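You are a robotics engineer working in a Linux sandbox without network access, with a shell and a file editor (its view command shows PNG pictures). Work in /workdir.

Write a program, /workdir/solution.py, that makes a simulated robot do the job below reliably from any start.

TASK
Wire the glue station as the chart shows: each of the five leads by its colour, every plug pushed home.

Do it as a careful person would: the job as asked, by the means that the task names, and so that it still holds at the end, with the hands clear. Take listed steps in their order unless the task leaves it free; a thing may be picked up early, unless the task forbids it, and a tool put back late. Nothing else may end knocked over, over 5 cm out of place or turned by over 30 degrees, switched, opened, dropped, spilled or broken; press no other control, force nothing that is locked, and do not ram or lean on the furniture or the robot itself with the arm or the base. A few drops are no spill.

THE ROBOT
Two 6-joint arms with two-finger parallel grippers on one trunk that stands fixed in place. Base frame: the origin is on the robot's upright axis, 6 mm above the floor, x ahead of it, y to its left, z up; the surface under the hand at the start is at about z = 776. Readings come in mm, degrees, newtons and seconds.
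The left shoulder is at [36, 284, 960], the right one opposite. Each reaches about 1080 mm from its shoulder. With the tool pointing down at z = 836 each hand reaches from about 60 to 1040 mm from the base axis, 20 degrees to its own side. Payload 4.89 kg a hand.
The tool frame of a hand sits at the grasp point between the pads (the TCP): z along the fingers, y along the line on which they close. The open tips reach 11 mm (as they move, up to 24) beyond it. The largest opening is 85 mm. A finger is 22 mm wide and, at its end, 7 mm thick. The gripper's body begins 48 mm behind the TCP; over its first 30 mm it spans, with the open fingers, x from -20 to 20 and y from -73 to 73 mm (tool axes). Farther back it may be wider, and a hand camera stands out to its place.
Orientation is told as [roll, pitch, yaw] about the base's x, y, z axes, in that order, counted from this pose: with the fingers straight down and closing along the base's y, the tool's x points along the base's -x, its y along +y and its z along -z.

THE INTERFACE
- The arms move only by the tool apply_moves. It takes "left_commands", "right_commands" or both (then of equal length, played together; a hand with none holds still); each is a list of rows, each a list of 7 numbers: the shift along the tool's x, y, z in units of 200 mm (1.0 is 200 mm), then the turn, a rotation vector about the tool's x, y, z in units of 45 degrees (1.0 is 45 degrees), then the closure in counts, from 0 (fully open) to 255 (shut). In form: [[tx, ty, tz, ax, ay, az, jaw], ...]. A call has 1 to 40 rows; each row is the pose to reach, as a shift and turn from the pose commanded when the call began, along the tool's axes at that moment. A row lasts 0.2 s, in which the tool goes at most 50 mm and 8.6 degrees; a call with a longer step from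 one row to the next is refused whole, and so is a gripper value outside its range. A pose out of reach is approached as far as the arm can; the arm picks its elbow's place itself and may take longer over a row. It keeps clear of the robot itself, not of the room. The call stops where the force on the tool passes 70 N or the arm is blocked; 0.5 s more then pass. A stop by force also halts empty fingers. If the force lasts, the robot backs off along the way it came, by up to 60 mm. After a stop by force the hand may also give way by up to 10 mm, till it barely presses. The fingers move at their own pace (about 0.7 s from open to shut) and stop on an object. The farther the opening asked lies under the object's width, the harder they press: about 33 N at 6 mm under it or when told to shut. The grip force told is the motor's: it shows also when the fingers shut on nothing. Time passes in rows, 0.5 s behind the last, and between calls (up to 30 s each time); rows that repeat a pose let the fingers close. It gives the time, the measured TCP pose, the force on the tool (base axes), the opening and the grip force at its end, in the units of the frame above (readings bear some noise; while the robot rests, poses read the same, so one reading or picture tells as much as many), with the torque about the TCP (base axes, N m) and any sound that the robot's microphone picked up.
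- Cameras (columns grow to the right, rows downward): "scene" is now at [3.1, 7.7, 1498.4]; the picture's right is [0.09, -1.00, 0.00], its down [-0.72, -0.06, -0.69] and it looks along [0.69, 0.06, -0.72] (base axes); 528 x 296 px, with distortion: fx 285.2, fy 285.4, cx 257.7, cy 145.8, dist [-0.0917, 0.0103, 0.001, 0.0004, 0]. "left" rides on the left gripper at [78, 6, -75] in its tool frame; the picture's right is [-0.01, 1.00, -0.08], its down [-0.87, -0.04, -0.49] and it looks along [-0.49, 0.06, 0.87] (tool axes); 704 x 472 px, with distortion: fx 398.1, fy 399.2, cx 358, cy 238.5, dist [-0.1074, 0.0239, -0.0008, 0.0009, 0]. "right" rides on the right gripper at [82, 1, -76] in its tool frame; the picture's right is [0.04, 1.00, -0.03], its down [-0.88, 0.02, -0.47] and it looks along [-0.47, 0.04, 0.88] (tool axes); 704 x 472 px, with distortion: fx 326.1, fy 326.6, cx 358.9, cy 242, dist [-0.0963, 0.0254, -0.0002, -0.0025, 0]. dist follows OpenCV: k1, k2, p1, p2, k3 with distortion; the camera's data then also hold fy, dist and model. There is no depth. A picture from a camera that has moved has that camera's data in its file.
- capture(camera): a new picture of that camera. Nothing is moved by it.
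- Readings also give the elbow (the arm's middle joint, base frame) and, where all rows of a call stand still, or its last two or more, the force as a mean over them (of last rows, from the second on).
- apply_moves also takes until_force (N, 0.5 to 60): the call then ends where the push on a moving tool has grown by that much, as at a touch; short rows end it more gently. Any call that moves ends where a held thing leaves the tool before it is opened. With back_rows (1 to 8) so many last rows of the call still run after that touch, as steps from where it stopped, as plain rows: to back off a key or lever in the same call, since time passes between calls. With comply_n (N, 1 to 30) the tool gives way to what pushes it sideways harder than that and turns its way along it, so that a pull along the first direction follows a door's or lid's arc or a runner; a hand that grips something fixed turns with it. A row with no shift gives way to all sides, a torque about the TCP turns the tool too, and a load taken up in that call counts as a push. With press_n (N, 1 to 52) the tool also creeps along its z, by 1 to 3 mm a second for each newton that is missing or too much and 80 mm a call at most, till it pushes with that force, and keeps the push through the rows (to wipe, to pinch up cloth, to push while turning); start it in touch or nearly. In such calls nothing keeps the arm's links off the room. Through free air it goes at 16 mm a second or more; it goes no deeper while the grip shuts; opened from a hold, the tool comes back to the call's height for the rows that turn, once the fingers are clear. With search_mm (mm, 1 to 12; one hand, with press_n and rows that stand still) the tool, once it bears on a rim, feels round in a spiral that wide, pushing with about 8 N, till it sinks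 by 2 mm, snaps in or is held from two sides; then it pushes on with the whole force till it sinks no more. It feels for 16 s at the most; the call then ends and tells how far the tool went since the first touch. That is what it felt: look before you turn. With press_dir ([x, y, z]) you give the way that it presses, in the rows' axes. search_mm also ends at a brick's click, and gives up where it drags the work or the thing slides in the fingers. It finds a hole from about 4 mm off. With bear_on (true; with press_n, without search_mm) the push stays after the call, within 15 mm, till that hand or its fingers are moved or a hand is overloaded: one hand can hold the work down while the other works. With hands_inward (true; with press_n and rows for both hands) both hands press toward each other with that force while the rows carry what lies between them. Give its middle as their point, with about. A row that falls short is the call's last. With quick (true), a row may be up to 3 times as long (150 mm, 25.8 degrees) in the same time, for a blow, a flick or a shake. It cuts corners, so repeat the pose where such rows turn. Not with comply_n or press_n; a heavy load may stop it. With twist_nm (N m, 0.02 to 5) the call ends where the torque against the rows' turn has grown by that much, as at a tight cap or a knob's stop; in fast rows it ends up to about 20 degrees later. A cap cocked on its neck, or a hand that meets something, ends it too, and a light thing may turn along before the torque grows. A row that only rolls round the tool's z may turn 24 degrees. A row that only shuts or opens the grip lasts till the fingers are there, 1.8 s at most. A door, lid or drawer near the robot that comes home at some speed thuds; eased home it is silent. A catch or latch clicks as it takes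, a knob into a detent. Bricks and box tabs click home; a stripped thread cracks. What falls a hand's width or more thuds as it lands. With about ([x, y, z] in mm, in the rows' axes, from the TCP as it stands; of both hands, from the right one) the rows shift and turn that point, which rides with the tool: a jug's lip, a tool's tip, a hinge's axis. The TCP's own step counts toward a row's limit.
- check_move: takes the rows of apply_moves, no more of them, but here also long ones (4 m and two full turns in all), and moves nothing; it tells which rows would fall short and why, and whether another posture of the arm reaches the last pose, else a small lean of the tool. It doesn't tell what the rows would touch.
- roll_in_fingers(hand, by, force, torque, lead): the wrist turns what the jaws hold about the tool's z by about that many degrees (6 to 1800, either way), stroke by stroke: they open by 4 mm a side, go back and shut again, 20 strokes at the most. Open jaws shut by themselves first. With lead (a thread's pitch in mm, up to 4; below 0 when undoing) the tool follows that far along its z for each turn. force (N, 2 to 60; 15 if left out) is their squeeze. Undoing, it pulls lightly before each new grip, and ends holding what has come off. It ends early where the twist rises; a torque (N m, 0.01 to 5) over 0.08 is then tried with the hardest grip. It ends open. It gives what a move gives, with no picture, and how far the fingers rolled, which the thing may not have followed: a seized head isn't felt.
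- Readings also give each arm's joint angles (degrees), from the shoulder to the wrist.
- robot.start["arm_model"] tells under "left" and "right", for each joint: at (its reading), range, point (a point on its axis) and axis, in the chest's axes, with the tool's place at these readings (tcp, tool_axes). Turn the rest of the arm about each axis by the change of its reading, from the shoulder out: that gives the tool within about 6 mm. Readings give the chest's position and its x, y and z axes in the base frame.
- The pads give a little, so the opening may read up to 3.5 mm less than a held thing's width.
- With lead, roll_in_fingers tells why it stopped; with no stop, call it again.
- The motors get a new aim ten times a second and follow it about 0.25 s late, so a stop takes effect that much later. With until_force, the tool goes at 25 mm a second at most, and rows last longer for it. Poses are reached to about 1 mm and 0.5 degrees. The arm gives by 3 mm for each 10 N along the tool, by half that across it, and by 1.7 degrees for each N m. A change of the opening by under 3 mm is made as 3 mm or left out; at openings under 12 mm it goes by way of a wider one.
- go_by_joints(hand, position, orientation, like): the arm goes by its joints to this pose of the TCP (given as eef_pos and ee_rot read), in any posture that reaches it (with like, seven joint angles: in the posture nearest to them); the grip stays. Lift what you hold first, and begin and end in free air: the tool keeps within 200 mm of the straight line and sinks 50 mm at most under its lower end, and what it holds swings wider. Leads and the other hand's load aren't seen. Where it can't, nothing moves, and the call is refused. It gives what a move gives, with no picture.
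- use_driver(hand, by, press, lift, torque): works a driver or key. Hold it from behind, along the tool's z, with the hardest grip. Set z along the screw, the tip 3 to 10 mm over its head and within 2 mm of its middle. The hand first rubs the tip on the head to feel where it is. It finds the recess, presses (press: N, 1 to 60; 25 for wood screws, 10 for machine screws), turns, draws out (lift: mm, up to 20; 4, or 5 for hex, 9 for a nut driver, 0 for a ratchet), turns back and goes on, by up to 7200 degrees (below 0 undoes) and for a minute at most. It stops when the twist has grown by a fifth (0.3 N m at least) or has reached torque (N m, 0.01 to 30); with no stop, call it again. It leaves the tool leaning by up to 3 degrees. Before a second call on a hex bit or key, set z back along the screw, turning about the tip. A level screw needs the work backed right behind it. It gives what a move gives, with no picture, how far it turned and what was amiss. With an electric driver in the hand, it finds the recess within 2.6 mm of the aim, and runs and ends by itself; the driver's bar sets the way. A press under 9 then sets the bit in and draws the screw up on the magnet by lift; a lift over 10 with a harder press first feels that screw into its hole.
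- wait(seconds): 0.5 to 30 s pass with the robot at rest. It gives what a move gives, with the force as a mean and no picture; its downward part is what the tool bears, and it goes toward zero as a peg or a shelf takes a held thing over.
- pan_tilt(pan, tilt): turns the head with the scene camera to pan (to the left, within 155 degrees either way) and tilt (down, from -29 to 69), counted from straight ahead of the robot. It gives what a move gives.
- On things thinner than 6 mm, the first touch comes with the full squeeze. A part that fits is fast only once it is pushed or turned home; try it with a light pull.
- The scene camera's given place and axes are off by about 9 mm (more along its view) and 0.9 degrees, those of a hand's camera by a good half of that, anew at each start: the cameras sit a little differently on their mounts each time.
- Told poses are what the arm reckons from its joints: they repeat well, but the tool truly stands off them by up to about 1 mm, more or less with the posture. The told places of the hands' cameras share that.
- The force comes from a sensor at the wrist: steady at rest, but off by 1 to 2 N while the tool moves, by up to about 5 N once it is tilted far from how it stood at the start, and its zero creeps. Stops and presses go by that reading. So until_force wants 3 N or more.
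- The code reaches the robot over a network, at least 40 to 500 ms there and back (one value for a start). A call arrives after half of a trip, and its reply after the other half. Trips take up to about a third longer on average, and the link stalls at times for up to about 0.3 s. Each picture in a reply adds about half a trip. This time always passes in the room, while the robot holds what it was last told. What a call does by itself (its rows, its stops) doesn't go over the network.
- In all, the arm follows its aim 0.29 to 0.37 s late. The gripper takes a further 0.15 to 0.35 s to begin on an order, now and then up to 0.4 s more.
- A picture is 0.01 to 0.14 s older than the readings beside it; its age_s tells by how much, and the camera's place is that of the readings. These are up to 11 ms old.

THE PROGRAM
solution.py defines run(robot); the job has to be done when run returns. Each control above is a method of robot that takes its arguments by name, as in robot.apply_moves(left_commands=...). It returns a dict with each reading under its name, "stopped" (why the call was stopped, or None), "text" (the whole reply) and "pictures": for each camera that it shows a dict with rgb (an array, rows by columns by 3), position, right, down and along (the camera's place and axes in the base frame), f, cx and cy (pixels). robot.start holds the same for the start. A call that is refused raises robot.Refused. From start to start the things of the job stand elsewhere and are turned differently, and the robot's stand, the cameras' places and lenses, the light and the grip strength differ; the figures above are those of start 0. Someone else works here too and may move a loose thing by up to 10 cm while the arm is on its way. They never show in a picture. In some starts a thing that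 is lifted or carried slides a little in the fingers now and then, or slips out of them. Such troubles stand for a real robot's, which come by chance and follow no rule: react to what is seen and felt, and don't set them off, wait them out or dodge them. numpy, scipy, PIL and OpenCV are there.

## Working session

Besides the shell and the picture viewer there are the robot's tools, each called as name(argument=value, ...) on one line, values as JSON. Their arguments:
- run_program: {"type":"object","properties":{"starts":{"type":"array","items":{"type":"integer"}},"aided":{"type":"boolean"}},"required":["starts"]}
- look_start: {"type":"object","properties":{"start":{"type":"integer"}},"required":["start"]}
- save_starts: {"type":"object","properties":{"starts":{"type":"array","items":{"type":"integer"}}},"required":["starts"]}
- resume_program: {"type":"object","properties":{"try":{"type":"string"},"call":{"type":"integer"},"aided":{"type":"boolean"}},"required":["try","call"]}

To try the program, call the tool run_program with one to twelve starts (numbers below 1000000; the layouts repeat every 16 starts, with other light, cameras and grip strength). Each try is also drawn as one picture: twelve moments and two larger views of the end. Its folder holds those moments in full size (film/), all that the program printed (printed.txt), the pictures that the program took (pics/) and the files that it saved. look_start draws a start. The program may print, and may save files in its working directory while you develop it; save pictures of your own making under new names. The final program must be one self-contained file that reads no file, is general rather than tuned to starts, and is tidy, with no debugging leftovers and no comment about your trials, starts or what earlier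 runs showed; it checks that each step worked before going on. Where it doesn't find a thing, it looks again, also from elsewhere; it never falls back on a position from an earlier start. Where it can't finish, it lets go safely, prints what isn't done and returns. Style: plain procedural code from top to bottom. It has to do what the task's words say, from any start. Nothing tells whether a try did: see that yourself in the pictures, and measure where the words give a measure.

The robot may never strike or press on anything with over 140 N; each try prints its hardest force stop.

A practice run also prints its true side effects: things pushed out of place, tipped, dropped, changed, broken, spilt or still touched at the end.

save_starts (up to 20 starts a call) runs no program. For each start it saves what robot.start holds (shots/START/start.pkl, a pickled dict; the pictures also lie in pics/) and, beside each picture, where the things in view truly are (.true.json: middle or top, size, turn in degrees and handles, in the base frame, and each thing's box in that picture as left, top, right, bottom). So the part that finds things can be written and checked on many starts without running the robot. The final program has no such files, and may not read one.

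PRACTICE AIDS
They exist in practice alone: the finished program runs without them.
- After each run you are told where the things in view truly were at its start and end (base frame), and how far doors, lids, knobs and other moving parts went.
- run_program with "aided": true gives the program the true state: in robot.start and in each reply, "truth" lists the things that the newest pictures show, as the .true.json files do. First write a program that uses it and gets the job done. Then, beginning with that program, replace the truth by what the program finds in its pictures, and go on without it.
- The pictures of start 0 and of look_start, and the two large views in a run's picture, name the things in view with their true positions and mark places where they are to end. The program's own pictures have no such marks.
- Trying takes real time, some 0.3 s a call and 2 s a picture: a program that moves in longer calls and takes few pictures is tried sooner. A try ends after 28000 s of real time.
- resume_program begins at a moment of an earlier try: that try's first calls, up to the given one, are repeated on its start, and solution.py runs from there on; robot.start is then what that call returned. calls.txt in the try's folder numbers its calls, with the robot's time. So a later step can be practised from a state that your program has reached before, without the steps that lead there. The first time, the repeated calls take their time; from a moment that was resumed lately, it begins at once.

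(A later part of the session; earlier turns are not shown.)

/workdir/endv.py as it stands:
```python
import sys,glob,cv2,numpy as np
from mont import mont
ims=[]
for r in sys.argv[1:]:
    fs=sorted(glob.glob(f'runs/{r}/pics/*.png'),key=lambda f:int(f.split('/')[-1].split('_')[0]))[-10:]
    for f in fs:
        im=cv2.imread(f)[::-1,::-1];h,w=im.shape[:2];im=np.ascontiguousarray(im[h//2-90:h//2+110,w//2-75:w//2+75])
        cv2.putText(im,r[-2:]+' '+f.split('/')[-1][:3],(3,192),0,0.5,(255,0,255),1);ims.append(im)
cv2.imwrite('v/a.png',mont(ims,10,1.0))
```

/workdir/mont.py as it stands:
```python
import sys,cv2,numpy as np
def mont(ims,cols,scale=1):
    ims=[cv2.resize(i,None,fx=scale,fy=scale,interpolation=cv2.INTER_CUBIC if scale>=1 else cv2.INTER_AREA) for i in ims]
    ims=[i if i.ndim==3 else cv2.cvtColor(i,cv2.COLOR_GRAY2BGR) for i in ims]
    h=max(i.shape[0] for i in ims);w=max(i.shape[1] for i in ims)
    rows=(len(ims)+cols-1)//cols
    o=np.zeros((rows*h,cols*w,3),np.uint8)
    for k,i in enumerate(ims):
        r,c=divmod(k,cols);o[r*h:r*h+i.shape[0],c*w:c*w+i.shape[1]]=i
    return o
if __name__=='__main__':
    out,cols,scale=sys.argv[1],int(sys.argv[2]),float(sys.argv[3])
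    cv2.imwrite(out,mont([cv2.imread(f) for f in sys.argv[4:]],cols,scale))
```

run_program(starts=[64,65,66,67,68,69,70,72,73,74,75,76])

```text
start 64: the program ran to its end; ended at 1271 s after 625 calls; force stops 0; side effects: none; picture: runs/029_start64/film.png
truly, at the start (base frame, mm): black lead middle [600.0, 360.0, 779.0]; black plug middle [629.0, 219.0, 782.0], turned -19.0 degrees; black plug middle [692.0, 215.0, 782.0], turned 120.0 degrees; yellow lead middle [779.0, -284.0, 779.0]; yellow plug middle [750.0, -138.0, 782.0], turned 44.0 degrees; yellow plug middle [787.0, -118.0, 782.0], turned 26.0 degrees; red lead middle [604.0, 164.0, 779.0]; red plug middle [638.0, -10.0, 782.0], turned 4.0 degrees; red plug middle [701.0, 27.0, 782.0], turned -13.0 degrees; blue lead middle [613.0, -286.0, 779.0]; blue plug middle [613.0, -106.0, 782.0], turned -164.0 degrees; blue plug middle [644.0, -133.0, 782.0], turned -57.0 degrees; green lead middle [522.0, -126.0, 779.0]; green plug middle [497.0, 34.0, 782.0], turned 131.0 degrees; green plug middle [535.0, 31.0, 782.0], turned -18.0 degrees; bench cleaner bottle trigger middle [1002.0, -412.0, 966.0], turned to -0.0 degrees (shut 0.0, open 20.0)
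truly, at the end (base frame, mm): black lead middle [698.0, 203.0, 796.0]; black plug middle [811.0, 39.0, 816.0], turned 173.0 degrees; black plug middle [834.0, 379.0, 816.0], turned -127.0 degrees; yellow lead middle [742.0, 225.0, 811.0]; yellow plug middle [826.0, 221.0, 816.0], turned -93.0 degrees; yellow plug middle [817.0, 83.0, 817.0], turned -85.0 degrees; red lead middle [643.0, -134.0, 793.0]; red plug middle [804.0, -223.0, 816.0], turned 96.0 degrees; red plug middle [813.0, -95.0, 816.0], turned 98.0 degrees; blue lead middle [664.0, -165.0, 791.0]; blue plug middle [819.0, -6.0, 816.0], turned 67.0 degrees; blue plug middle [795.0, -343.0, 816.0], turned -41.0 degrees; green lead middle [677.0, -250.0, 792.0]; green plug middle [805.0, -50.0, 816.0], turned 38.0 degrees; green plug middle [777.0, -464.0, 816.0], turned 7.0 degrees
truly, parts that move: bench cleaner bottle trigger turns from 0 (shut) to 20 (open) degrees: -0 at the start, -0 to -0 on the way, -0 at the end

start 65: the program ran to its end; ended at 1106 s after 497 calls; force stops 0; side effects: none; picture: runs/029_start65/film.png
truly, at the start (base frame, mm): black lead middle [617.0, 129.0, 700.0]; black plug middle [654.0, -13.0, 704.0], turned -171.0 degrees; black plug middle [670.0, 3.0, 704.0], turned 146.0 degrees; yellow lead middle [795.0, -161.0, 700.0]; yellow plug middle [761.0, -28.0, 704.0], turned -137.0 degrees; yellow plug middle [774.0, -13.0, 704.0], turned 157.0 degrees; red lead middle [619.0, 248.0, 701.0]; red plug middle [714.0, 145.0, 704.0], turned -160.0 degrees; red plug middle [736.0, 138.0, 704.0], turned -53.0 degrees; blue lead middle [629.0, -244.0, 702.0]; blue plug middle [662.0, -121.0, 704.0], turned -20.0 degrees; blue plug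 middle [705.0, -94.0, 704.0], turned -2.0 degrees; green lead middle [713.0, -345.0, 700.0]; green plug middle [613.0, -272.0, 704.0], turned -4.0 degrees; green plug middle [652.0, -227.0, 704.0], turned -169.0 degrees
truly, at the end (base frame, mm): black lead middle [766.0, 226.0, 723.0]; black plug middle [827.0, 54.0, 737.0], turned -88.0 degrees; black plug middle [809.0, 354.0, 737.0], turned 66.0 degrees; yellow lead middle [683.0, 156.0, 716.0]; yellow plug middle [820.0, 213.0, 737.0], turned 20.0 degrees; yellow plug middle [826.0, 97.0, 737.0], turned -86.0 degrees; red lead middle [698.0, -119.0, 715.0]; red plug middle [850.0, -181.0, 737.0], turned -53.0 degrees; red plug middle [844.0, -75.0, 737.0], turned -108.0 degrees; blue lead middle [716.0, -142.0, 714.0]; blue plug middle [839.0, 11.0, 737.0], turned -38.0 degrees; blue plug middle [856.0, -289.0, 737.0], turned -43.0 degrees; green lead middle [753.0, -220.0, 718.0]; green plug middle [832.0, -33.0, 737.0], turned 80.0 degrees; green plug middle [853.0, -398.0, 737.0], turned 41.0 degrees
truly, parts that move: bench cleaner bottle trigger turns from 0 (shut) to 20 (open) degrees: -0 at the start, -0 to -0 on the way, -0 at the end

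start 66: the program ran to its end; ended at 1384 s after 609 calls; force stops 0; side effects: none; picture: runs/029_start66/film.png
truly, at the start (base frame, mm): black lead middle [579.0, 205.0, 706.0]; black plug middle [547.0, 73.0, 710.0], turned -127.0 degrees; black plug middle [659.0, 67.0, 710.0], turned -40.0 degrees; yellow lead middle [748.0, -393.0, 707.0]; yellow plug middle [727.0, -258.0, 710.0], turned 53.0 degrees; yellow plug middle [762.0, -241.0, 710.0], turned 25.0 degrees; red lead middle [721.0, 14.0, 706.0]; red plug middle [709.0, -141.0, 710.0], turned 108.0 degrees; red plug middle [769.0, -137.0, 710.0], turned -42.0 degrees; blue lead middle [692.0, -299.0, 706.0]; blue plug middle [639.0, -149.0, 710.0], turned -96.0 degrees; blue plug middle [676.0, -140.0, 710.0], turned -66.0 degrees; green lead middle [483.0, -480.0, 706.0]; green plug middle [470.0, -335.0, 710.0], turned -48.0 degrees; green plug middle [553.0, -346.0, 710.0], turned 19.0 degrees
truly, at the end (base frame, mm): black lead middle [679.0, 43.0, 719.0]; black plug middle [780.0, -122.0, 742.0], turned -104.0 degrees; black plug middle [811.0, 182.0, 742.0], turned -131.0 degrees; yellow lead middle [667.0, 37.0, 721.0]; yellow plug middle [799.0, 40.0, 742.0], turned -45.0 degrees; yellow plug middle [785.0, -81.0, 742.0], turned -96.0 degrees; red lead middle [618.0, -293.0, 719.0]; red plug middle [765.0, -360.0, 742.0], turned -96.0 degrees; red plug middle [776.0, -249.0, 742.0], turned 145.0 degrees; blue lead middle [643.0, -314.0, 719.0]; blue plug middle [786.0, -166.0, 742.0], turned 74.0 degrees; blue plug middle [753.0, -469.0, 742.0], turned 69.0 degrees; green lead middle [647.0, -383.0, 721.0]; green plug middle [771.0, -206.0, 742.0], turned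 35.0 degrees; green plug middle [731.0, -577.0, 742.0], turned -37.0 degrees

start 67: the program ran to its end; ended at 1321 s after 494 calls; force stops 0; side effects: none; picture: runs/029_start67/film.png
truly, at the start (base frame, mm): black lead middle [637.0, 67.0, 768.0]; black plug middle [634.0, -100.0, 770.0], turned -149.0 degrees; black plug middle [682.0, -37.0, 770.0], turned 65.0 degrees; yellow lead middle [722.0, -418.0, 768.0]; yellow plug middle [697.0, -227.0, 770.0], turned -91.0 degrees; yellow plug middle [777.0, -317.0, 770.0], turned -140.0 degrees; red lead middle [785.0, 187.0, 767.0]; red plug middle [811.0, 11.0, 770.0], turned 38.0 degrees; red plug middle [827.0, 44.0, 770.0], turned -33.0 degrees; blue lead middle [727.0, -288.0, 767.0]; blue plug middle [777.0, -151.0, 770.0], turned -164.0 degrees; blue plug middle [819.0, -147.0, 770.0], turned 6.0 degrees; green lead middle [498.0, -408.0, 747.0]; green plug middle [559.0, -281.0, 770.0], turned -57.0 degrees; green plug middle [626.0, -301.0, 770.0], turned -59.0 degrees
truly, at the end (base frame, mm): black lead middle [756.0, 71.0, 777.0]; black plug middle [867.0, -98.0, 802.0], turned 128.0 degrees; black plug middle [889.0, 237.0, 802.0], turned 127.0 degrees; yellow lead middle [733.0, 37.0, 785.0]; yellow plug middle [873.0, -56.0, 803.0], turned -94.0 degrees; yellow plug middle [881.0, 82.0, 802.0], turned 76.0 degrees; red lead middle [716.0, -316.0, 800.0]; red plug middle [871.0, -226.0, 803.0], turned -101.0 degrees; red plug middle [863.0, -354.0, 803.0], turned 87.0 degrees; blue lead middle [752.0, -297.0, 780.0]; blue plug middle [857.0, -473.0, 803.0], turned -80.0 degrees; blue plug middle [877.0, -142.0, 803.0], turned 83.0 degrees; green lead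 middle [738.0, -385.0, 779.0]; green plug middle [862.0, -184.0, 803.0], turned -1.0 degrees; green plug middle [838.0, -592.0, 802.0], turned -94.0 degrees
truly, parts that move: bench cleaner bottle trigger turns from 0 (shut) to 20 (open) degrees: -0 at the start, -0 to -0 on the way, -0 at the end

start 68: the program ran to its end; ended at 1199 s after 518 calls; force stops 0; side effects: none; picture: runs/029_start68/film.png
truly, at the start (base frame, mm): black lead middle [539.0, 351.0, 792.0]; black plug middle [592.0, 189.0, 799.0], turned -113.0 degrees; black plug middle [604.0, 247.0, 799.0], turned 167.0 degrees; yellow lead middle [827.0, -53.0, 795.0]; yellow plug middle [822.0, 83.0, 799.0], turned -146.0 degrees; yellow plug middle [858.0, 106.0, 799.0], turned 41.0 degrees; red lead middle [682.0, 346.0, 795.0]; red plug middle [755.0, 167.0, 799.0], turned 169.0 degrees; red plug middle [793.0, 237.0, 799.0], turned -76.0 degrees; blue lead middle [699.0, -180.0, 796.0]; blue plug middle [687.0, -5.0, 799.0], turned -3.0 degrees; blue plug middle [730.0, -8.0, 799.0], turned -1.0 degrees; green lead middle [650.0, -165.0, 797.0]; green plug middle [541.0, -51.0, 799.0], turned -146.0 degrees; green plug middle [577.0, -24.0, 799.0], turned 64.0 degrees
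truly, at the end (base frame, mm): black lead middle [741.0, 309.0, 809.0]; black plug middle [869.0, 138.0, 833.0], turned 166.0 degrees; yellow lead middle [780.0, 324.0, 819.0]; yellow plug middle [872.0, 183.0, 833.0], turned 88.0 degrees; yellow plug middle [873.0, 322.0, 834.0], turned -84.0 degrees; red lead middle [711.0, -56.0, 813.0]; red plug middle [879.0, -127.0, 834.0], turned 92.0 degrees; red plug middle [880.0, 1.0, 834.0], turned 165.0 degrees; blue lead middle [740.0, -71.0, 812.0]; blue plug middle [879.0, 92.0, 834.0], turned -15.0 degrees; blue plug middle [878.0, -250.0, 834.0], turned -58.0 degrees; green lead middle [793.0, -175.0, 810.0]; green plug middle [869.0, 47.0, 834.0], turned 90.0 degrees
truly, parts that move: bench cleaner bottle trigger turns from 0 (shut) to 20 (open) degrees: -0 at the start, -0 to -0 on the way, -0 at the end

start 69: the program ran to its end; ended at 1325 s after 581 calls; force stops 0; side effects: none; picture: runs/029_start69/film.png
truly, at the start (base frame, mm): black lead middle [613.0, 148.0, 708.0]; black plug middle [515.0, 77.0, 711.0], turned -178.0 degrees; black plug middle [572.0, -12.0, 711.0], turned 77.0 degrees; yellow lead middle [753.0, -285.0, 706.0]; yellow plug middle [736.0, -120.0, 711.0], turned -63.0 degrees; yellow plug middle [730.0, -205.0, 711.0], turned -115.0 degrees; red lead middle [700.0, 176.0, 707.0]; red plug middle [658.0, 40.0, 711.0], turned -137.0 degrees; red plug middle [779.0, 20.0, 711.0], turned -128.0 degrees; blue lead middle [646.0, -256.0, 707.0]; blue plug middle [590.0, -94.0, 711.0], turned -148.0 degrees; blue plug middle [699.0, -105.0, 711.0], turned 3.0 degrees; green lead middle [565.0, -299.0, 707.0]; green plug middle [520.0, -187.0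, 711.0], turned -38.0 degrees; green plug middle [545.0, -146.0, 711.0], turned 45.0 degrees; wiring chart middle [1018.0, 161.0, 858.0], turned -86.0 degrees
truly, at the end (base frame, mm): black lead middle [675.0, 236.0, 731.0]; black plug middle [778.0, 76.0, 745.0], turned 94.0 degrees; black plug middle [754.0, 381.0, 746.0], turned 57.0 degrees; yellow lead middle [629.0, 151.0, 729.0]; yellow plug middle [777.0, 121.0, 745.0], turned -85.0 degrees; yellow plug middle [768.0, 237.0, 745.0], turned 99.0 degrees; red lead middle [652.0, -100.0, 721.0]; red plug middle [808.0, -166.0, 746.0], turned -155.0 degrees; red plug middle [800.0, -60.0, 746.0], turned -86.0 degrees; blue lead middle [673.0, -135.0, 721.0]; blue plug middle [793.0, 31.0, 746.0], turned 32.0 degrees; blue plug middle [817.0, -277.0, 746.0], turned 80.0 degrees; green lead middle [693.0, -211.0, 723.0]; green plug middle [786.0, -16.0, 746.0], turned -48.0 degrees; green plug middle [815.0, -388.0, 746.0], turned -65.0 degrees
truly, parts that move: bench cleaner bottle trigger turns from 0 (shut) to 20 (open) degrees: -0 at the start, -0 to -0 on the way, -0 at the end

start 70: the program ran to its end; ended at 1137 s after 491 calls; force stops 0; side effects: none; picture: runs/029_start70/film.png
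truly, at the start (base frame, mm): black lead middle [513.0, 199.0, 717.0]; black plug middle [526.0, 44.0, 721.0], turned -136.0 degrees; black plug middle [632.0, 104.0, 721.0], turned -4.0 degrees; yellow lead middle [748.0, -139.0, 718.0]; yellow plug middle [752.0, 24.0, 721.0], turned -140.0 degrees; yellow plug middle [761.0, -26.0, 721.0], turned 19.0 degrees; red lead middle [708.0, 230.0, 719.0]; red plug middle [670.0, 63.0, 721.0], turned -147.0 degrees; red plug middle [730.0, 142.0, 721.0], turned 69.0 degrees; blue lead middle [643.0, -122.0, 717.0]; blue plug middle [507.0, -4.0, 721.0], turned -96.0 degrees; blue plug middle [634.0, -20.0, 721.0], turned -96.0 degrees; green lead middle [639.0, -288.0, 720.0]; green plug middle [574.0, -201.0, 721.0], turned -7.0 degrees; green plug middle [538.0, -164.0, 722.0], turned -47.0 degrees
truly, at the end (base frame, mm): black lead middle [643.0, 200.0, 733.0]; black plug middle [774.0, 72.0, 755.0], turned 129.0 degrees; black plug middle [741.0, 375.0, 755.0], turned 130.0 degrees; yellow lead middle [646.0, 216.0, 736.0]; yellow plug middle [772.0, 117.0, 756.0], turned 114.0 degrees; yellow plug middle [759.0, 232.0, 755.0], turned -42.0 degrees; red lead middle [657.0, -109.0, 731.0]; red plug middle [812.0, -167.0, 755.0], turned -84.0 degrees; red plug middle [800.0, -62.0, 755.0], turned -107.0 degrees; blue lead middle [701.0, -171.0, 733.0]; blue plug middle [790.0, 28.0, 755.0], turned 102.0 degrees; blue plug middle [824.0, -277.0, 755.0], turned 99.0 degrees; green lead middle [708.0, -212.0, 739.0]; green plug middle [785.0, -19.0, 755.0], turned 6.0 degrees; green plug middle [826.0, -388.0, 755.0], turned -23.0 degrees
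truly, parts that move: bench cleaner bottle trigger turns from 0 (shut) to 20 (open) degrees: -0 at the start, -0 to -0 on the way, -0 at the end

start 72: the program ran to its end; ended at 1192 s after 480 calls; force stops 0; side effects: none; picture: runs/029_start72/film.png
truly, at the start (base frame, mm): black lead middle [595.0, 122.0, 795.0]; black plug middle [574.0, -42.0, 799.0], turned -140.0 degrees; black plug middle [663.0, -35.0, 799.0], turned -105.0 degrees; yellow lead middle [801.0, -308.0, 826.0]; yellow plug middle [725.0, -170.0, 799.0], turned 32.0 degrees; yellow plug middle [763.0, -150.0, 799.0], turned 51.0 degrees; red lead middle [740.0, 143.0, 795.0]; red plug middle [715.0, -39.0, 799.0], turned -146.0 degrees; red plug middle [774.0, -18.0, 799.0], turned 145.0 degrees; blue lead middle [680.0, -276.0, 795.0]; blue plug middle [618.0, -108.0, 799.0], turned -60.0 degrees; blue plug middle [659.0, -98.0, 799.0], turned -27.0 degrees; green lead middle [563.0, -292.0, 796.0]; green plug middle [530.0, -136.0, 799.0], turned 8.0 degrees; green plug middle [571.0, -129.0, 799.0], turned 80.0 degrees
truly, at the end (base frame, mm): black lead middle [667.0, 182.0, 810.0]; black plug middle [800.0, 18.0, 835.0], turned 133.0 degrees; black plug middle [781.0, 362.0, 835.0], turned 151.0 degrees; yellow lead middle [640.0, 148.0, 808.0]; yellow plug middle [792.0, 202.0, 835.0], turned 93.0 degrees; yellow plug middle [800.0, 65.0, 835.0], turned 92.0 degrees; red lead middle [692.0, -252.0, 818.0]; red plug middle [819.0, -122.0, 835.0], turned 121.0 degrees; red plug middle [826.0, -247.0, 835.0], turned -93.0 degrees; blue lead middle [690.0, -220.0, 814.0]; blue plug middle [814.0, -28.0, 835.0], turned 30.0 degrees; blue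 plug middle [833.0, -370.0, 835.0], turned -19.0 degrees; green lead middle [699.0, -292.0, 811.0]; green plug middle [805.0, -75.0, 835.0], turned -57.0 degrees; green plug middle [828.0, -494.0, 835.0], turned -28.0 degrees

start 73: the program ran to its end; ended at 1328 s after 619 calls; force stops 0; side effects: none; picture: runs/029_start73/film.png
truly, at the start (base frame, mm): black lead middle [482.0, 284.0, 760.0]; black plug middle [476.0, 150.0, 764.0], turned -126.0 degrees; black plug middle [543.0, 140.0, 764.0], turned -122.0 degrees; yellow lead middle [755.0, -85.0, 760.0]; yellow plug middle [681.0, 10.0, 764.0], turned -102.0 degrees; yellow plug middle [739.0, 90.0, 764.0], turned 58.0 degrees; red lead middle [756.0, 296.0, 760.0]; red plug middle [667.0, 193.0, 764.0], turned -76.0 degrees; red plug middle [734.0, 126.0, 764.0], turned 121.0 degrees; blue lead middle [656.0, -204.0, 761.0]; blue plug middle [587.0, -48.0, 764.0], turned -153.0 degrees; blue plug middle [628.0, -35.0, 764.0], turned -166.0 degrees; green lead middle [602.0, -204.0, 761.0]; green plug middle [501.0, -70.0, 764.0], turned 105.0 degrees; green plug middle [541.0, -65.0, 764.0], turned 21.0 degrees; wiring chart middle [1005.0, 276.0, 925.0], turned -90.0 degrees
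truly, at the end (base frame, mm): black lead middle [680.0, 267.0, 785.0]; black plug middle [774.0, 131.0, 799.0], turned -162.0 degrees; black plug middle [761.0, 461.0, 799.0], turned -170.0 degrees; yellow lead middle [646.0, 237.0, 778.0]; yellow plug middle [770.0, 307.0, 799.0], turned -64.0 degrees; yellow plug middle [775.0, 178.0, 800.0], turned 165.0 degrees; red lead middle [661.0, -134.0, 777.0]; red plug middle [794.0, -125.0, 800.0], turned 31.0 degrees; red plug middle [790.0, -6.0, 799.0], turned -111.0 degrees; blue lead middle [654.0, -84.0, 775.0]; blue plug middle [786.0, 86.0, 799.0], turned 58.0 degrees; blue plug middle [799.0, -244.0, 799.0], turned -16.0 degrees; green lead middle [698.0, -166.0, 785.0]; green plug middle [776.0, 39.0, 799.0], turned 92.0 degrees; green plug middle [792.0, -362.0, 800.0], turned 125.0 degrees

start 74: the program ran to its end; ended at 1338 s after 604 calls; force stops 0; side effects: none; picture: runs/029_start74/film.png
truly, at the start (base frame, mm): black lead middle [666.0, 33.0, 699.0]; black plug middle [614.0, -126.0, 702.0], turned 118.0 degrees; black plug middle [682.0, -75.0, 703.0], turned -156.0 degrees; yellow lead middle [850.0, -237.0, 699.0]; yellow plug middle [762.0, -111.0, 702.0], turned 67.0 degrees; yellow plug middle [870.0, -108.0, 702.0], turned -135.0 degrees; red lead middle [811.0, 97.0, 699.0]; red plug middle [838.0, -64.0, 702.0], turned 61.0 degrees; red plug middle [873.0, -26.0, 702.0], turned -17.0 degrees; blue lead middle [750.0, -305.0, 699.0]; blue plug middle [719.0, -155.0, 702.0], turned -136.0 degrees; blue plug middle [757.0, -152.0, 702.0], turned -26.0 degrees; green lead middle [598.0, -506.0, 699.0]; green plug middle [626.0, -375.0, 702.0], turned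 -57.0 degrees; green plug middle [674.0, -391.0, 703.0], turned -165.0 degrees
truly, at the end (base frame, mm): black lead middle [784.0, 68.0, 712.0]; black plug middle [895.0, -89.0, 734.0], turned 129.0 degrees; black plug middle [908.0, 212.0, 734.0], turned -164.0 degrees; yellow lead middle [787.0, -25.0, 714.0]; yellow plug middle [899.0, -48.0, 734.0], turned -93.0 degrees; yellow plug middle [904.0, 71.0, 734.0], turned -21.0 degrees; red lead middle [748.0, -271.0, 722.0]; red plug middle [893.0, -323.0, 734.0], turned -87.0 degrees; red plug middle [898.0, -213.0, 734.0], turned 88.0 degrees; blue lead middle [815.0, -307.0, 714.0]; blue plug middle [901.0, -131.0, 734.0], turned 88.0 degrees; blue plug middle [888.0, -432.0, 734.0], turned -103.0 degrees; green lead middle [784.0, -348.0, 712.0]; green plug middle [891.0, -172.0, 734.0], turned -86.0 degrees; green plug middle [874.0, -539.0, 734.0], turned -19.0 degrees
truly, parts that move: bench cleaner bottle trigger turns from 0 (shut) to 20 (open) degrees: -0 at the start, -0 to -0 on the way, -0 at the end

start 75: the program ran to its end; ended at 2237 s after 1425 calls; force stops 0; side effects: none; picture: runs/029_start75/film.png
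truly, at the start (base frame, mm): black lead middle [522.0, 322.0, 761.0]; black plug middle [572.0, 154.0, 763.0], turned -82.0 degrees; black plug middle [575.0, 251.0, 763.0], turned 100.0 degrees; yellow lead middle [751.0, -90.0, 761.0]; yellow plug middle [703.0, 34.0, 763.0], turned 173.0 degrees; yellow plug middle [763.0, 91.0, 763.0], turned -168.0 degrees; red lead middle [630.0, 426.0, 759.0]; red plug middle [638.0, 248.0, 763.0], turned 26.0 degrees; red plug middle [711.0, 281.0, 763.0], turned -129.0 degrees; blue lead middle [665.0, -86.0, 760.0]; blue plug middle [601.0, 72.0, 763.0], turned -26.0 degrees; blue plug middle [669.0, 88.0, 763.0], turned -8.0 degrees; green lead middle [619.0, -167.0, 759.0]; green plug middle [504.0, -54.0, 763.0], turned 49.0 degrees; green plug middle [537.0, -30.0, 763.0], turned -144.0 degrees
truly, at the end (base frame, mm): black lead middle [643.0, 366.0, 775.0]; black plug middle [726.0, 540.0, 794.0], turned -177.0 degrees; black plug middle [758.0, 210.0, 794.0], turned 152.0 degrees; yellow lead middle [660.0, 326.0, 775.0]; yellow plug middle [757.0, 252.0, 795.0], turned -111.0 degrees; yellow plug middle [742.0, 387.0, 795.0], turned 96.0 degrees; red lead middle [623.0, 23.0, 772.0]; red plug middle [794.0, -40.0, 795.0], turned 32.0 degrees; red plug middle [782.0, 86.0, 795.0], turned -173.0 degrees; blue lead middle [738.0, -5.0, 776.0]; blue plug middle [774.0, 169.0, 794.0], turned 95.0 degrees; blue plug middle [805.0, -157.0, 795.0], turned 67.0 degrees; green lead middle [729.0, -90.0, 778.0]; green plug middle [805.0, -276.0, 795.0], turned 101.0 degrees; green plug middle [766.0, 126.0, 794.0], turned 4.0 degrees
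truly, parts that move: bench cleaner bottle trigger turns from 0 (shut) to 20 (open) degrees: -0 at the start, -0 to -0 on the way, -0 at the end

start 76: the program ran to its end; ended at 1055 s after 447 calls; force stops 0; side effects: none; picture: runs/029_start76/film.png
truly, at the start (base frame, mm): black lead middle [678.0, 226.0, 768.0]; black plug middle [577.0, 93.0, 767.0], turned 163.0 degrees; black plug middle [623.0, 112.0, 767.0], turned -72.0 degrees; yellow lead middle [729.0, -260.0, 763.0]; yellow plug middle [789.0, -94.0, 767.0], turned 126.0 degrees; yellow plug middle [831.0, -175.0, 767.0], turned -161.0 degrees; red lead middle [718.0, 295.0, 766.0]; red plug middle [773.0, 134.0, 767.0], turned -44.0 degrees; red plug middle [809.0, 155.0, 767.0], turned 26.0 degrees; blue lead middle [663.0, -138.0, 764.0]; blue plug middle [715.0, 23.0, 767.0], turned -26.0 degrees; blue plug middle [752.0, 6.0, 767.0], turned -25.0 degrees; green lead middle [589.0, -242.0, 765.0]; green plug middle [581.0, -65.0, 767.0], turned 6.0 degrees; green plug middle [588.0, -115.0, 767.0], turned 7.0 degrees
truly, at the end (base frame, mm): black lead middle [728.0, 199.0, 780.0]; black plug middle [826.0, 26.0, 801.0], turned 115.0 degrees; black plug middle [816.0, 358.0, 802.0], turned 70.0 degrees; yellow lead middle [682.0, 173.0, 774.0]; yellow plug middle [823.0, 203.0, 801.0], turned -52.0 degrees; yellow plug middle [826.0, 71.0, 802.0], turned 106.0 degrees; red lead middle [694.0, -201.0, 783.0]; red plug middle [840.0, -109.0, 801.0], turned -42.0 degrees; red plug middle [843.0, -231.0, 801.0], turned -67.0 degrees; blue lead middle [726.0, -207.0, 778.0]; blue plug middle [837.0, -19.0, 801.0], turned -54.0 degrees; green lead middle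 [735.0, -272.0, 784.0]; green plug middle [828.0, -64.0, 801.0], turned 92.0 degrees; green plug middle [840.0, -469.0, 801.0], turned -89.0 degrees
truly, parts that move: bench cleaner bottle trigger turns from 0 (shut) to 20 (open) degrees: -0 at the start, -0 to -0 on the way, -0 at the end
```

```bash
cd /workdir; cp solution.py /tmp/solution_029.py; cat runs/029_*/printed.txt | head -5; python endv.py 029_start64 029_start65 029_start66 029_start67 029_start68 029_start69; cp v/a.png v/b.png; python endv.py 029_start70 029_start72 029_start73 029_start74 029_start75 029_start76; grep capture runs/029_start75/calls.txt | awk '{printf "%s(%d) ",$1,$2}'; echo; ls runs/029_start75/pics/*.png | xargs -n1 basename | sort -n | tr '\n' ' ' | sed 's/.png//g; s/_left/l/g; s/_right/r/g'
```

```text
2(1) 4(3) 6(5) 8(6) 11(11) 13(13) 15(15) 17(17) 19(19) 21(21) 23(24) 25(26) 27(28) 29(30) 31(32) 33(34) 35(40) 37(42) 43(58) 45(60) 47(63) 49(65) 51(67) 53(69) 55(71) 57(73) 59(76) 61(78) 63(79) 65(82) 67(88) 69(90) 74(102) 76(104) 87(155) 89(156) 92(159) 95(161) 98(167) 100(168) 102(169) 163(241) 166(243) 169(248) 171(251) 173(252) 229(320) 232(322) 235(327) 237(329) 239(330) 301(400) 304(403) 307(408) 309(410) 311(412) 365(482) 368(484) 371(490) 373(493) 375(494) 429(555) 432(557) 435(563) 440(568) 443(570) 446(576) 484(622) 487(625) 490(630) 528(678) 531(680) 534(686) 594(757) 597(759) 600(765) 602(766) 604(767) 658(831) 661(834) 664(837) 666(839) 668(840) 722(904) 725(906) 728(909) 730(911) 732(912) 786(976) 789(978) 792(982) 794(983) 796(984) 850(1050) 853(1052) 856(1056) 894(1101) 897(1103) 900(1106) 902(1108) 904(1110) 906(1112) 954(1168) 957(1171) 960(1179) 971(1197) 974(1200) 977(1208) 988(1246) 990(1248) 992(1254) 994(1256) 996(1258) 1017(1306) 1019(1308) 1022(1315) 1024(1317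) 1027(1324) 1029(1326) 1032(1334) 1034(1336) 1037(1343) 1039(1345) 1042(1353) 1044(1355) 1047(1362) 1049(1364) 1051(1370) 1053(1372) 1055(1374) 1074(1420) 1076(1422) 1079(1430) 1081(1432) 1084(1439) 1086(1441) 1089(1449) 1091(1451) 1094(1458) 1096(1460) 1099(1467) 1101(1470) 1104(1477) 1106(1479) 1108(1485) 1120(1526) 1122(1528) 1124(1535) 1137(1577) 1139(1579) 1141(1586) 1143(1588) 1145(1591) 1164(1639) 1166(1641) 1168(1649) 1170(1651) 1172(1653) 1194(1706) 1196(1708) 1199(1717) 1201(1719) 1203(1722) 1225(1773) 1227(1775) 1229(1781) 1231(1783) 1233(1785) 1261(1879) 1263(1881) 1265(1888) 1267(1890) 1269(1892) 1294(1957) 1296(1959) 1298(1965) 1310(2004) 1312(2006) 1314(2012) 1316(2014) 1318(2016) 1337(2058) 1339(2060) 1341(2067) 1343(2070) 1345(2072) 1377(2140) 1379(2142) 1381(2149) 1383(2151) 1385(2153) 1404(2200) 1406(2202) 1409(2210) 1411(2213) 1413(2215) 1415(2218) 1417(2220) 1419(2223) 1422(2230) 1424(2233) 
000l 000r 000_scene 002l 004r 007l 009r 013l 015l 017l 020l 022l 024l 027l 029l 031l 034l 036l 038l 041l 043l 051r 054r 056r 058r 061r 063r 065r 068r 070r 072r 075r 077r 080r 082r 089r 091r 105r 107r 110l 113l 117l 119l 121l 189l 192l 195l 197l 199l 260l 263l 266l 268l 270l 336l 339l 342l 344l 346l 403l 406l 410l 412l 414l 470l 473l 476l 481l 484l 488l 527l 530l 533l 573l 576l 579l 641l 644l 647r 649r 651r 707r 710r 713r 715r 717r 772r 775r 778r 780r 782r 838r 841r 844r 846r 848r 903r 906r 909r 948r 951r 954r 956r 958r 960r 1009r 1012r 1015r 1027r 1030r 1033r 1044r 1046r 1048r 1051r 1053r 1074r 1076r 1079l 1081l 1085r 1087r 1090l 1092l 1095r 1097r 1100l 1102l 1105r 1107r 1109r 1111r 1113r 1133r 1135r 1138l 1140l 1143r 1145r 1148l 1150l 1153r 1155r 1158l 1160l 1164r 1166r 1168r 1180r 1182r 1184r 1198r 1200r 1202r 1204r 1206r 1226r 1228r 1230r 1232r 1234r 1256r 1258r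 1261l 1263l 1265l 1288l 1290l 1292l 1294l 1296l 1325l 1327l 1329l 1331l 1333l 1359l 1361l 1363l 1375l 1377l 1379l 1381l 1383l 1403l 1405l 1407l 1409l 1411l 1443l 1445l 1448l 1450l 1452l 1471l 1473l 1476r 1478r 1480r 1482r 1484r 1486r 1489l 1491l 
```

View /workdir/v/b.png

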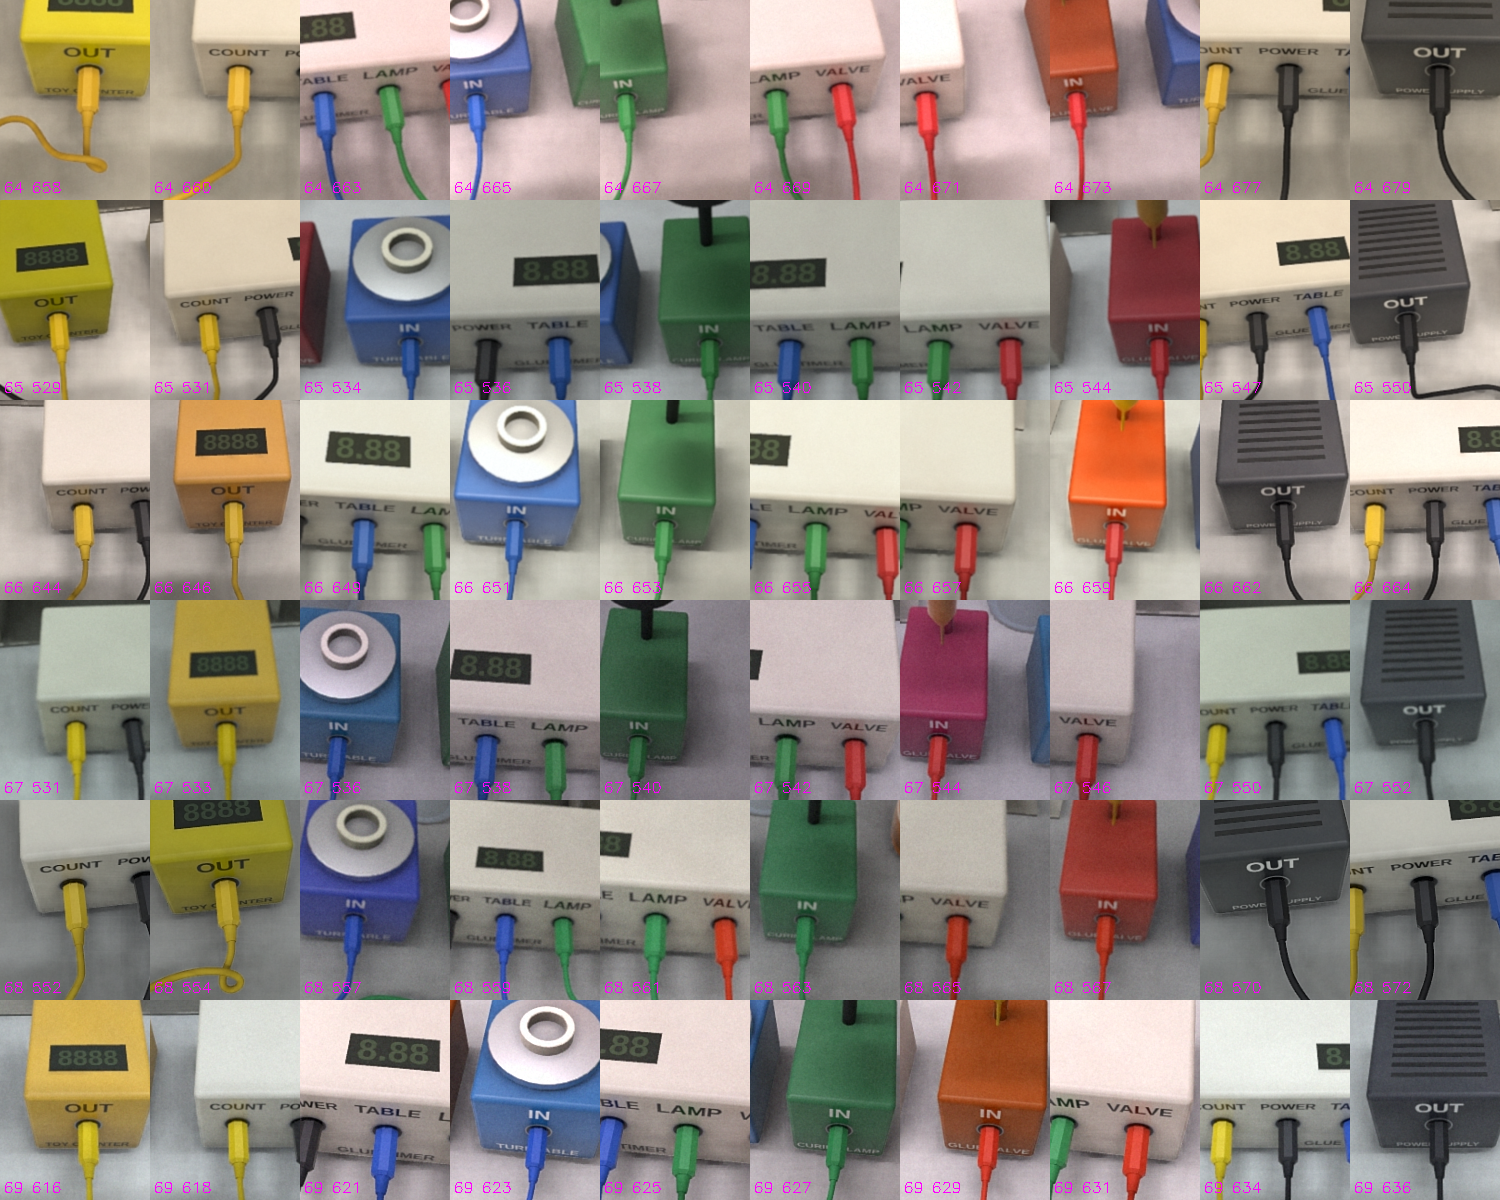

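View /workdir/v/a.png

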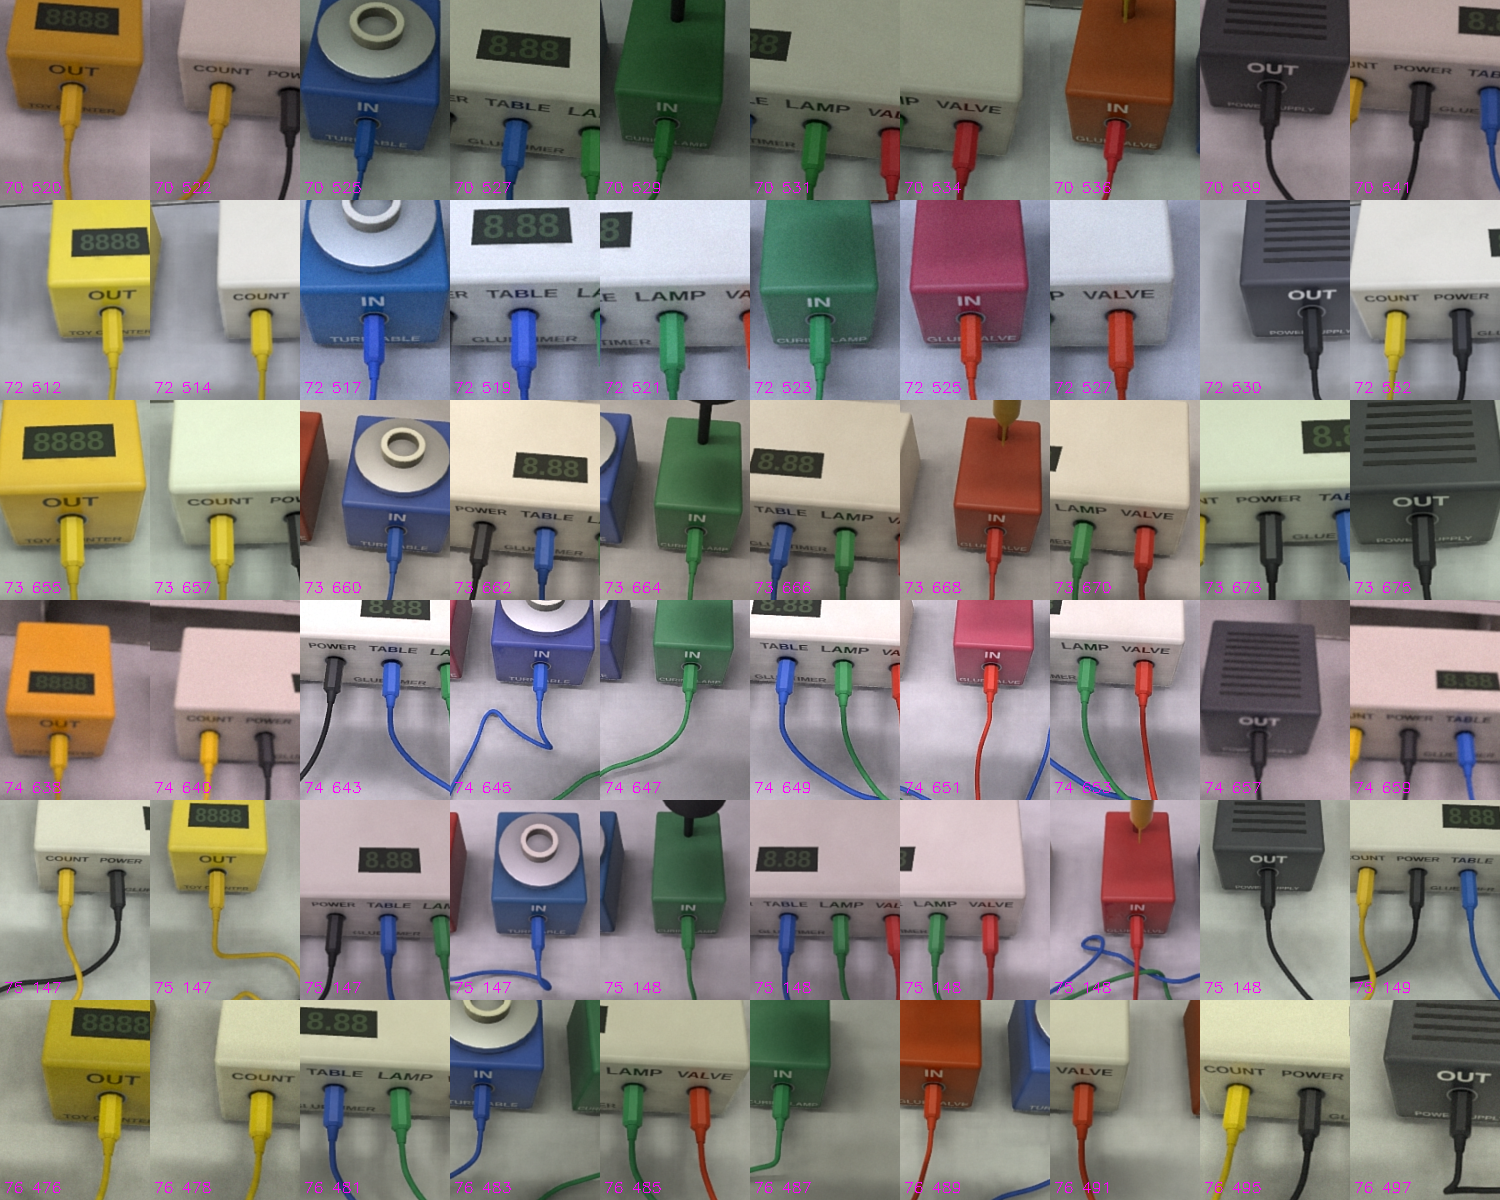

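```bash
cd /workdir && python - <<'E'
import cv2,glob,numpy as np
from mont import mont
ims=[]
for n in (91,107,113,117,195,266,410,488,647,909,954,1015):
    f=glob.glob(f'runs/029_start75/pics/{n:03d}_*.png')[0]
    im=np.ascontiguousarray(cv2.imread(f)[::-1,::-1]);cv2.putText(im,f.split('/')[-1],(5,460),0,0.8,(255,0,255),2);ims.append(im)
cv2.imwrite('v/a.png',mont(ims,3,0.72))
E
sed -n 74,104p runs/029_start75/calls.txt | tr '\n' ';'
```

```text
74 102.5 s capture;75 104.6 s apply_moves;76 104.7 s capture;77 111.4 s apply_moves;78 114.4 s apply_moves;79 115.3 s apply_moves;80 117.1 s apply_moves;81 145.5 s apply_moves;82 148.8 s apply_moves;83 150.4 s apply_moves;84 152.6 s apply_moves;85 154.5 s apply_moves;86 155.4 s apply_moves;87 155.4 s capture;88 156.6 s apply_moves;89 156.6 s capture;90 158.5 s apply_moves;91 159.6 s apply_moves;92 159.6 s capture;93 160.8 s apply_moves;94 161.8 s apply_moves;95 161.9 s capture;96 166.1 s apply_moves;97 167.2 s apply_moves;98 167.2 s capture;99 168.7 s apply_moves;100 168.8 s capture;101 169.8 s apply_moves;102 169.9 s capture;103 171.2 s apply_moves;104 173.0 s apply_moves;
```

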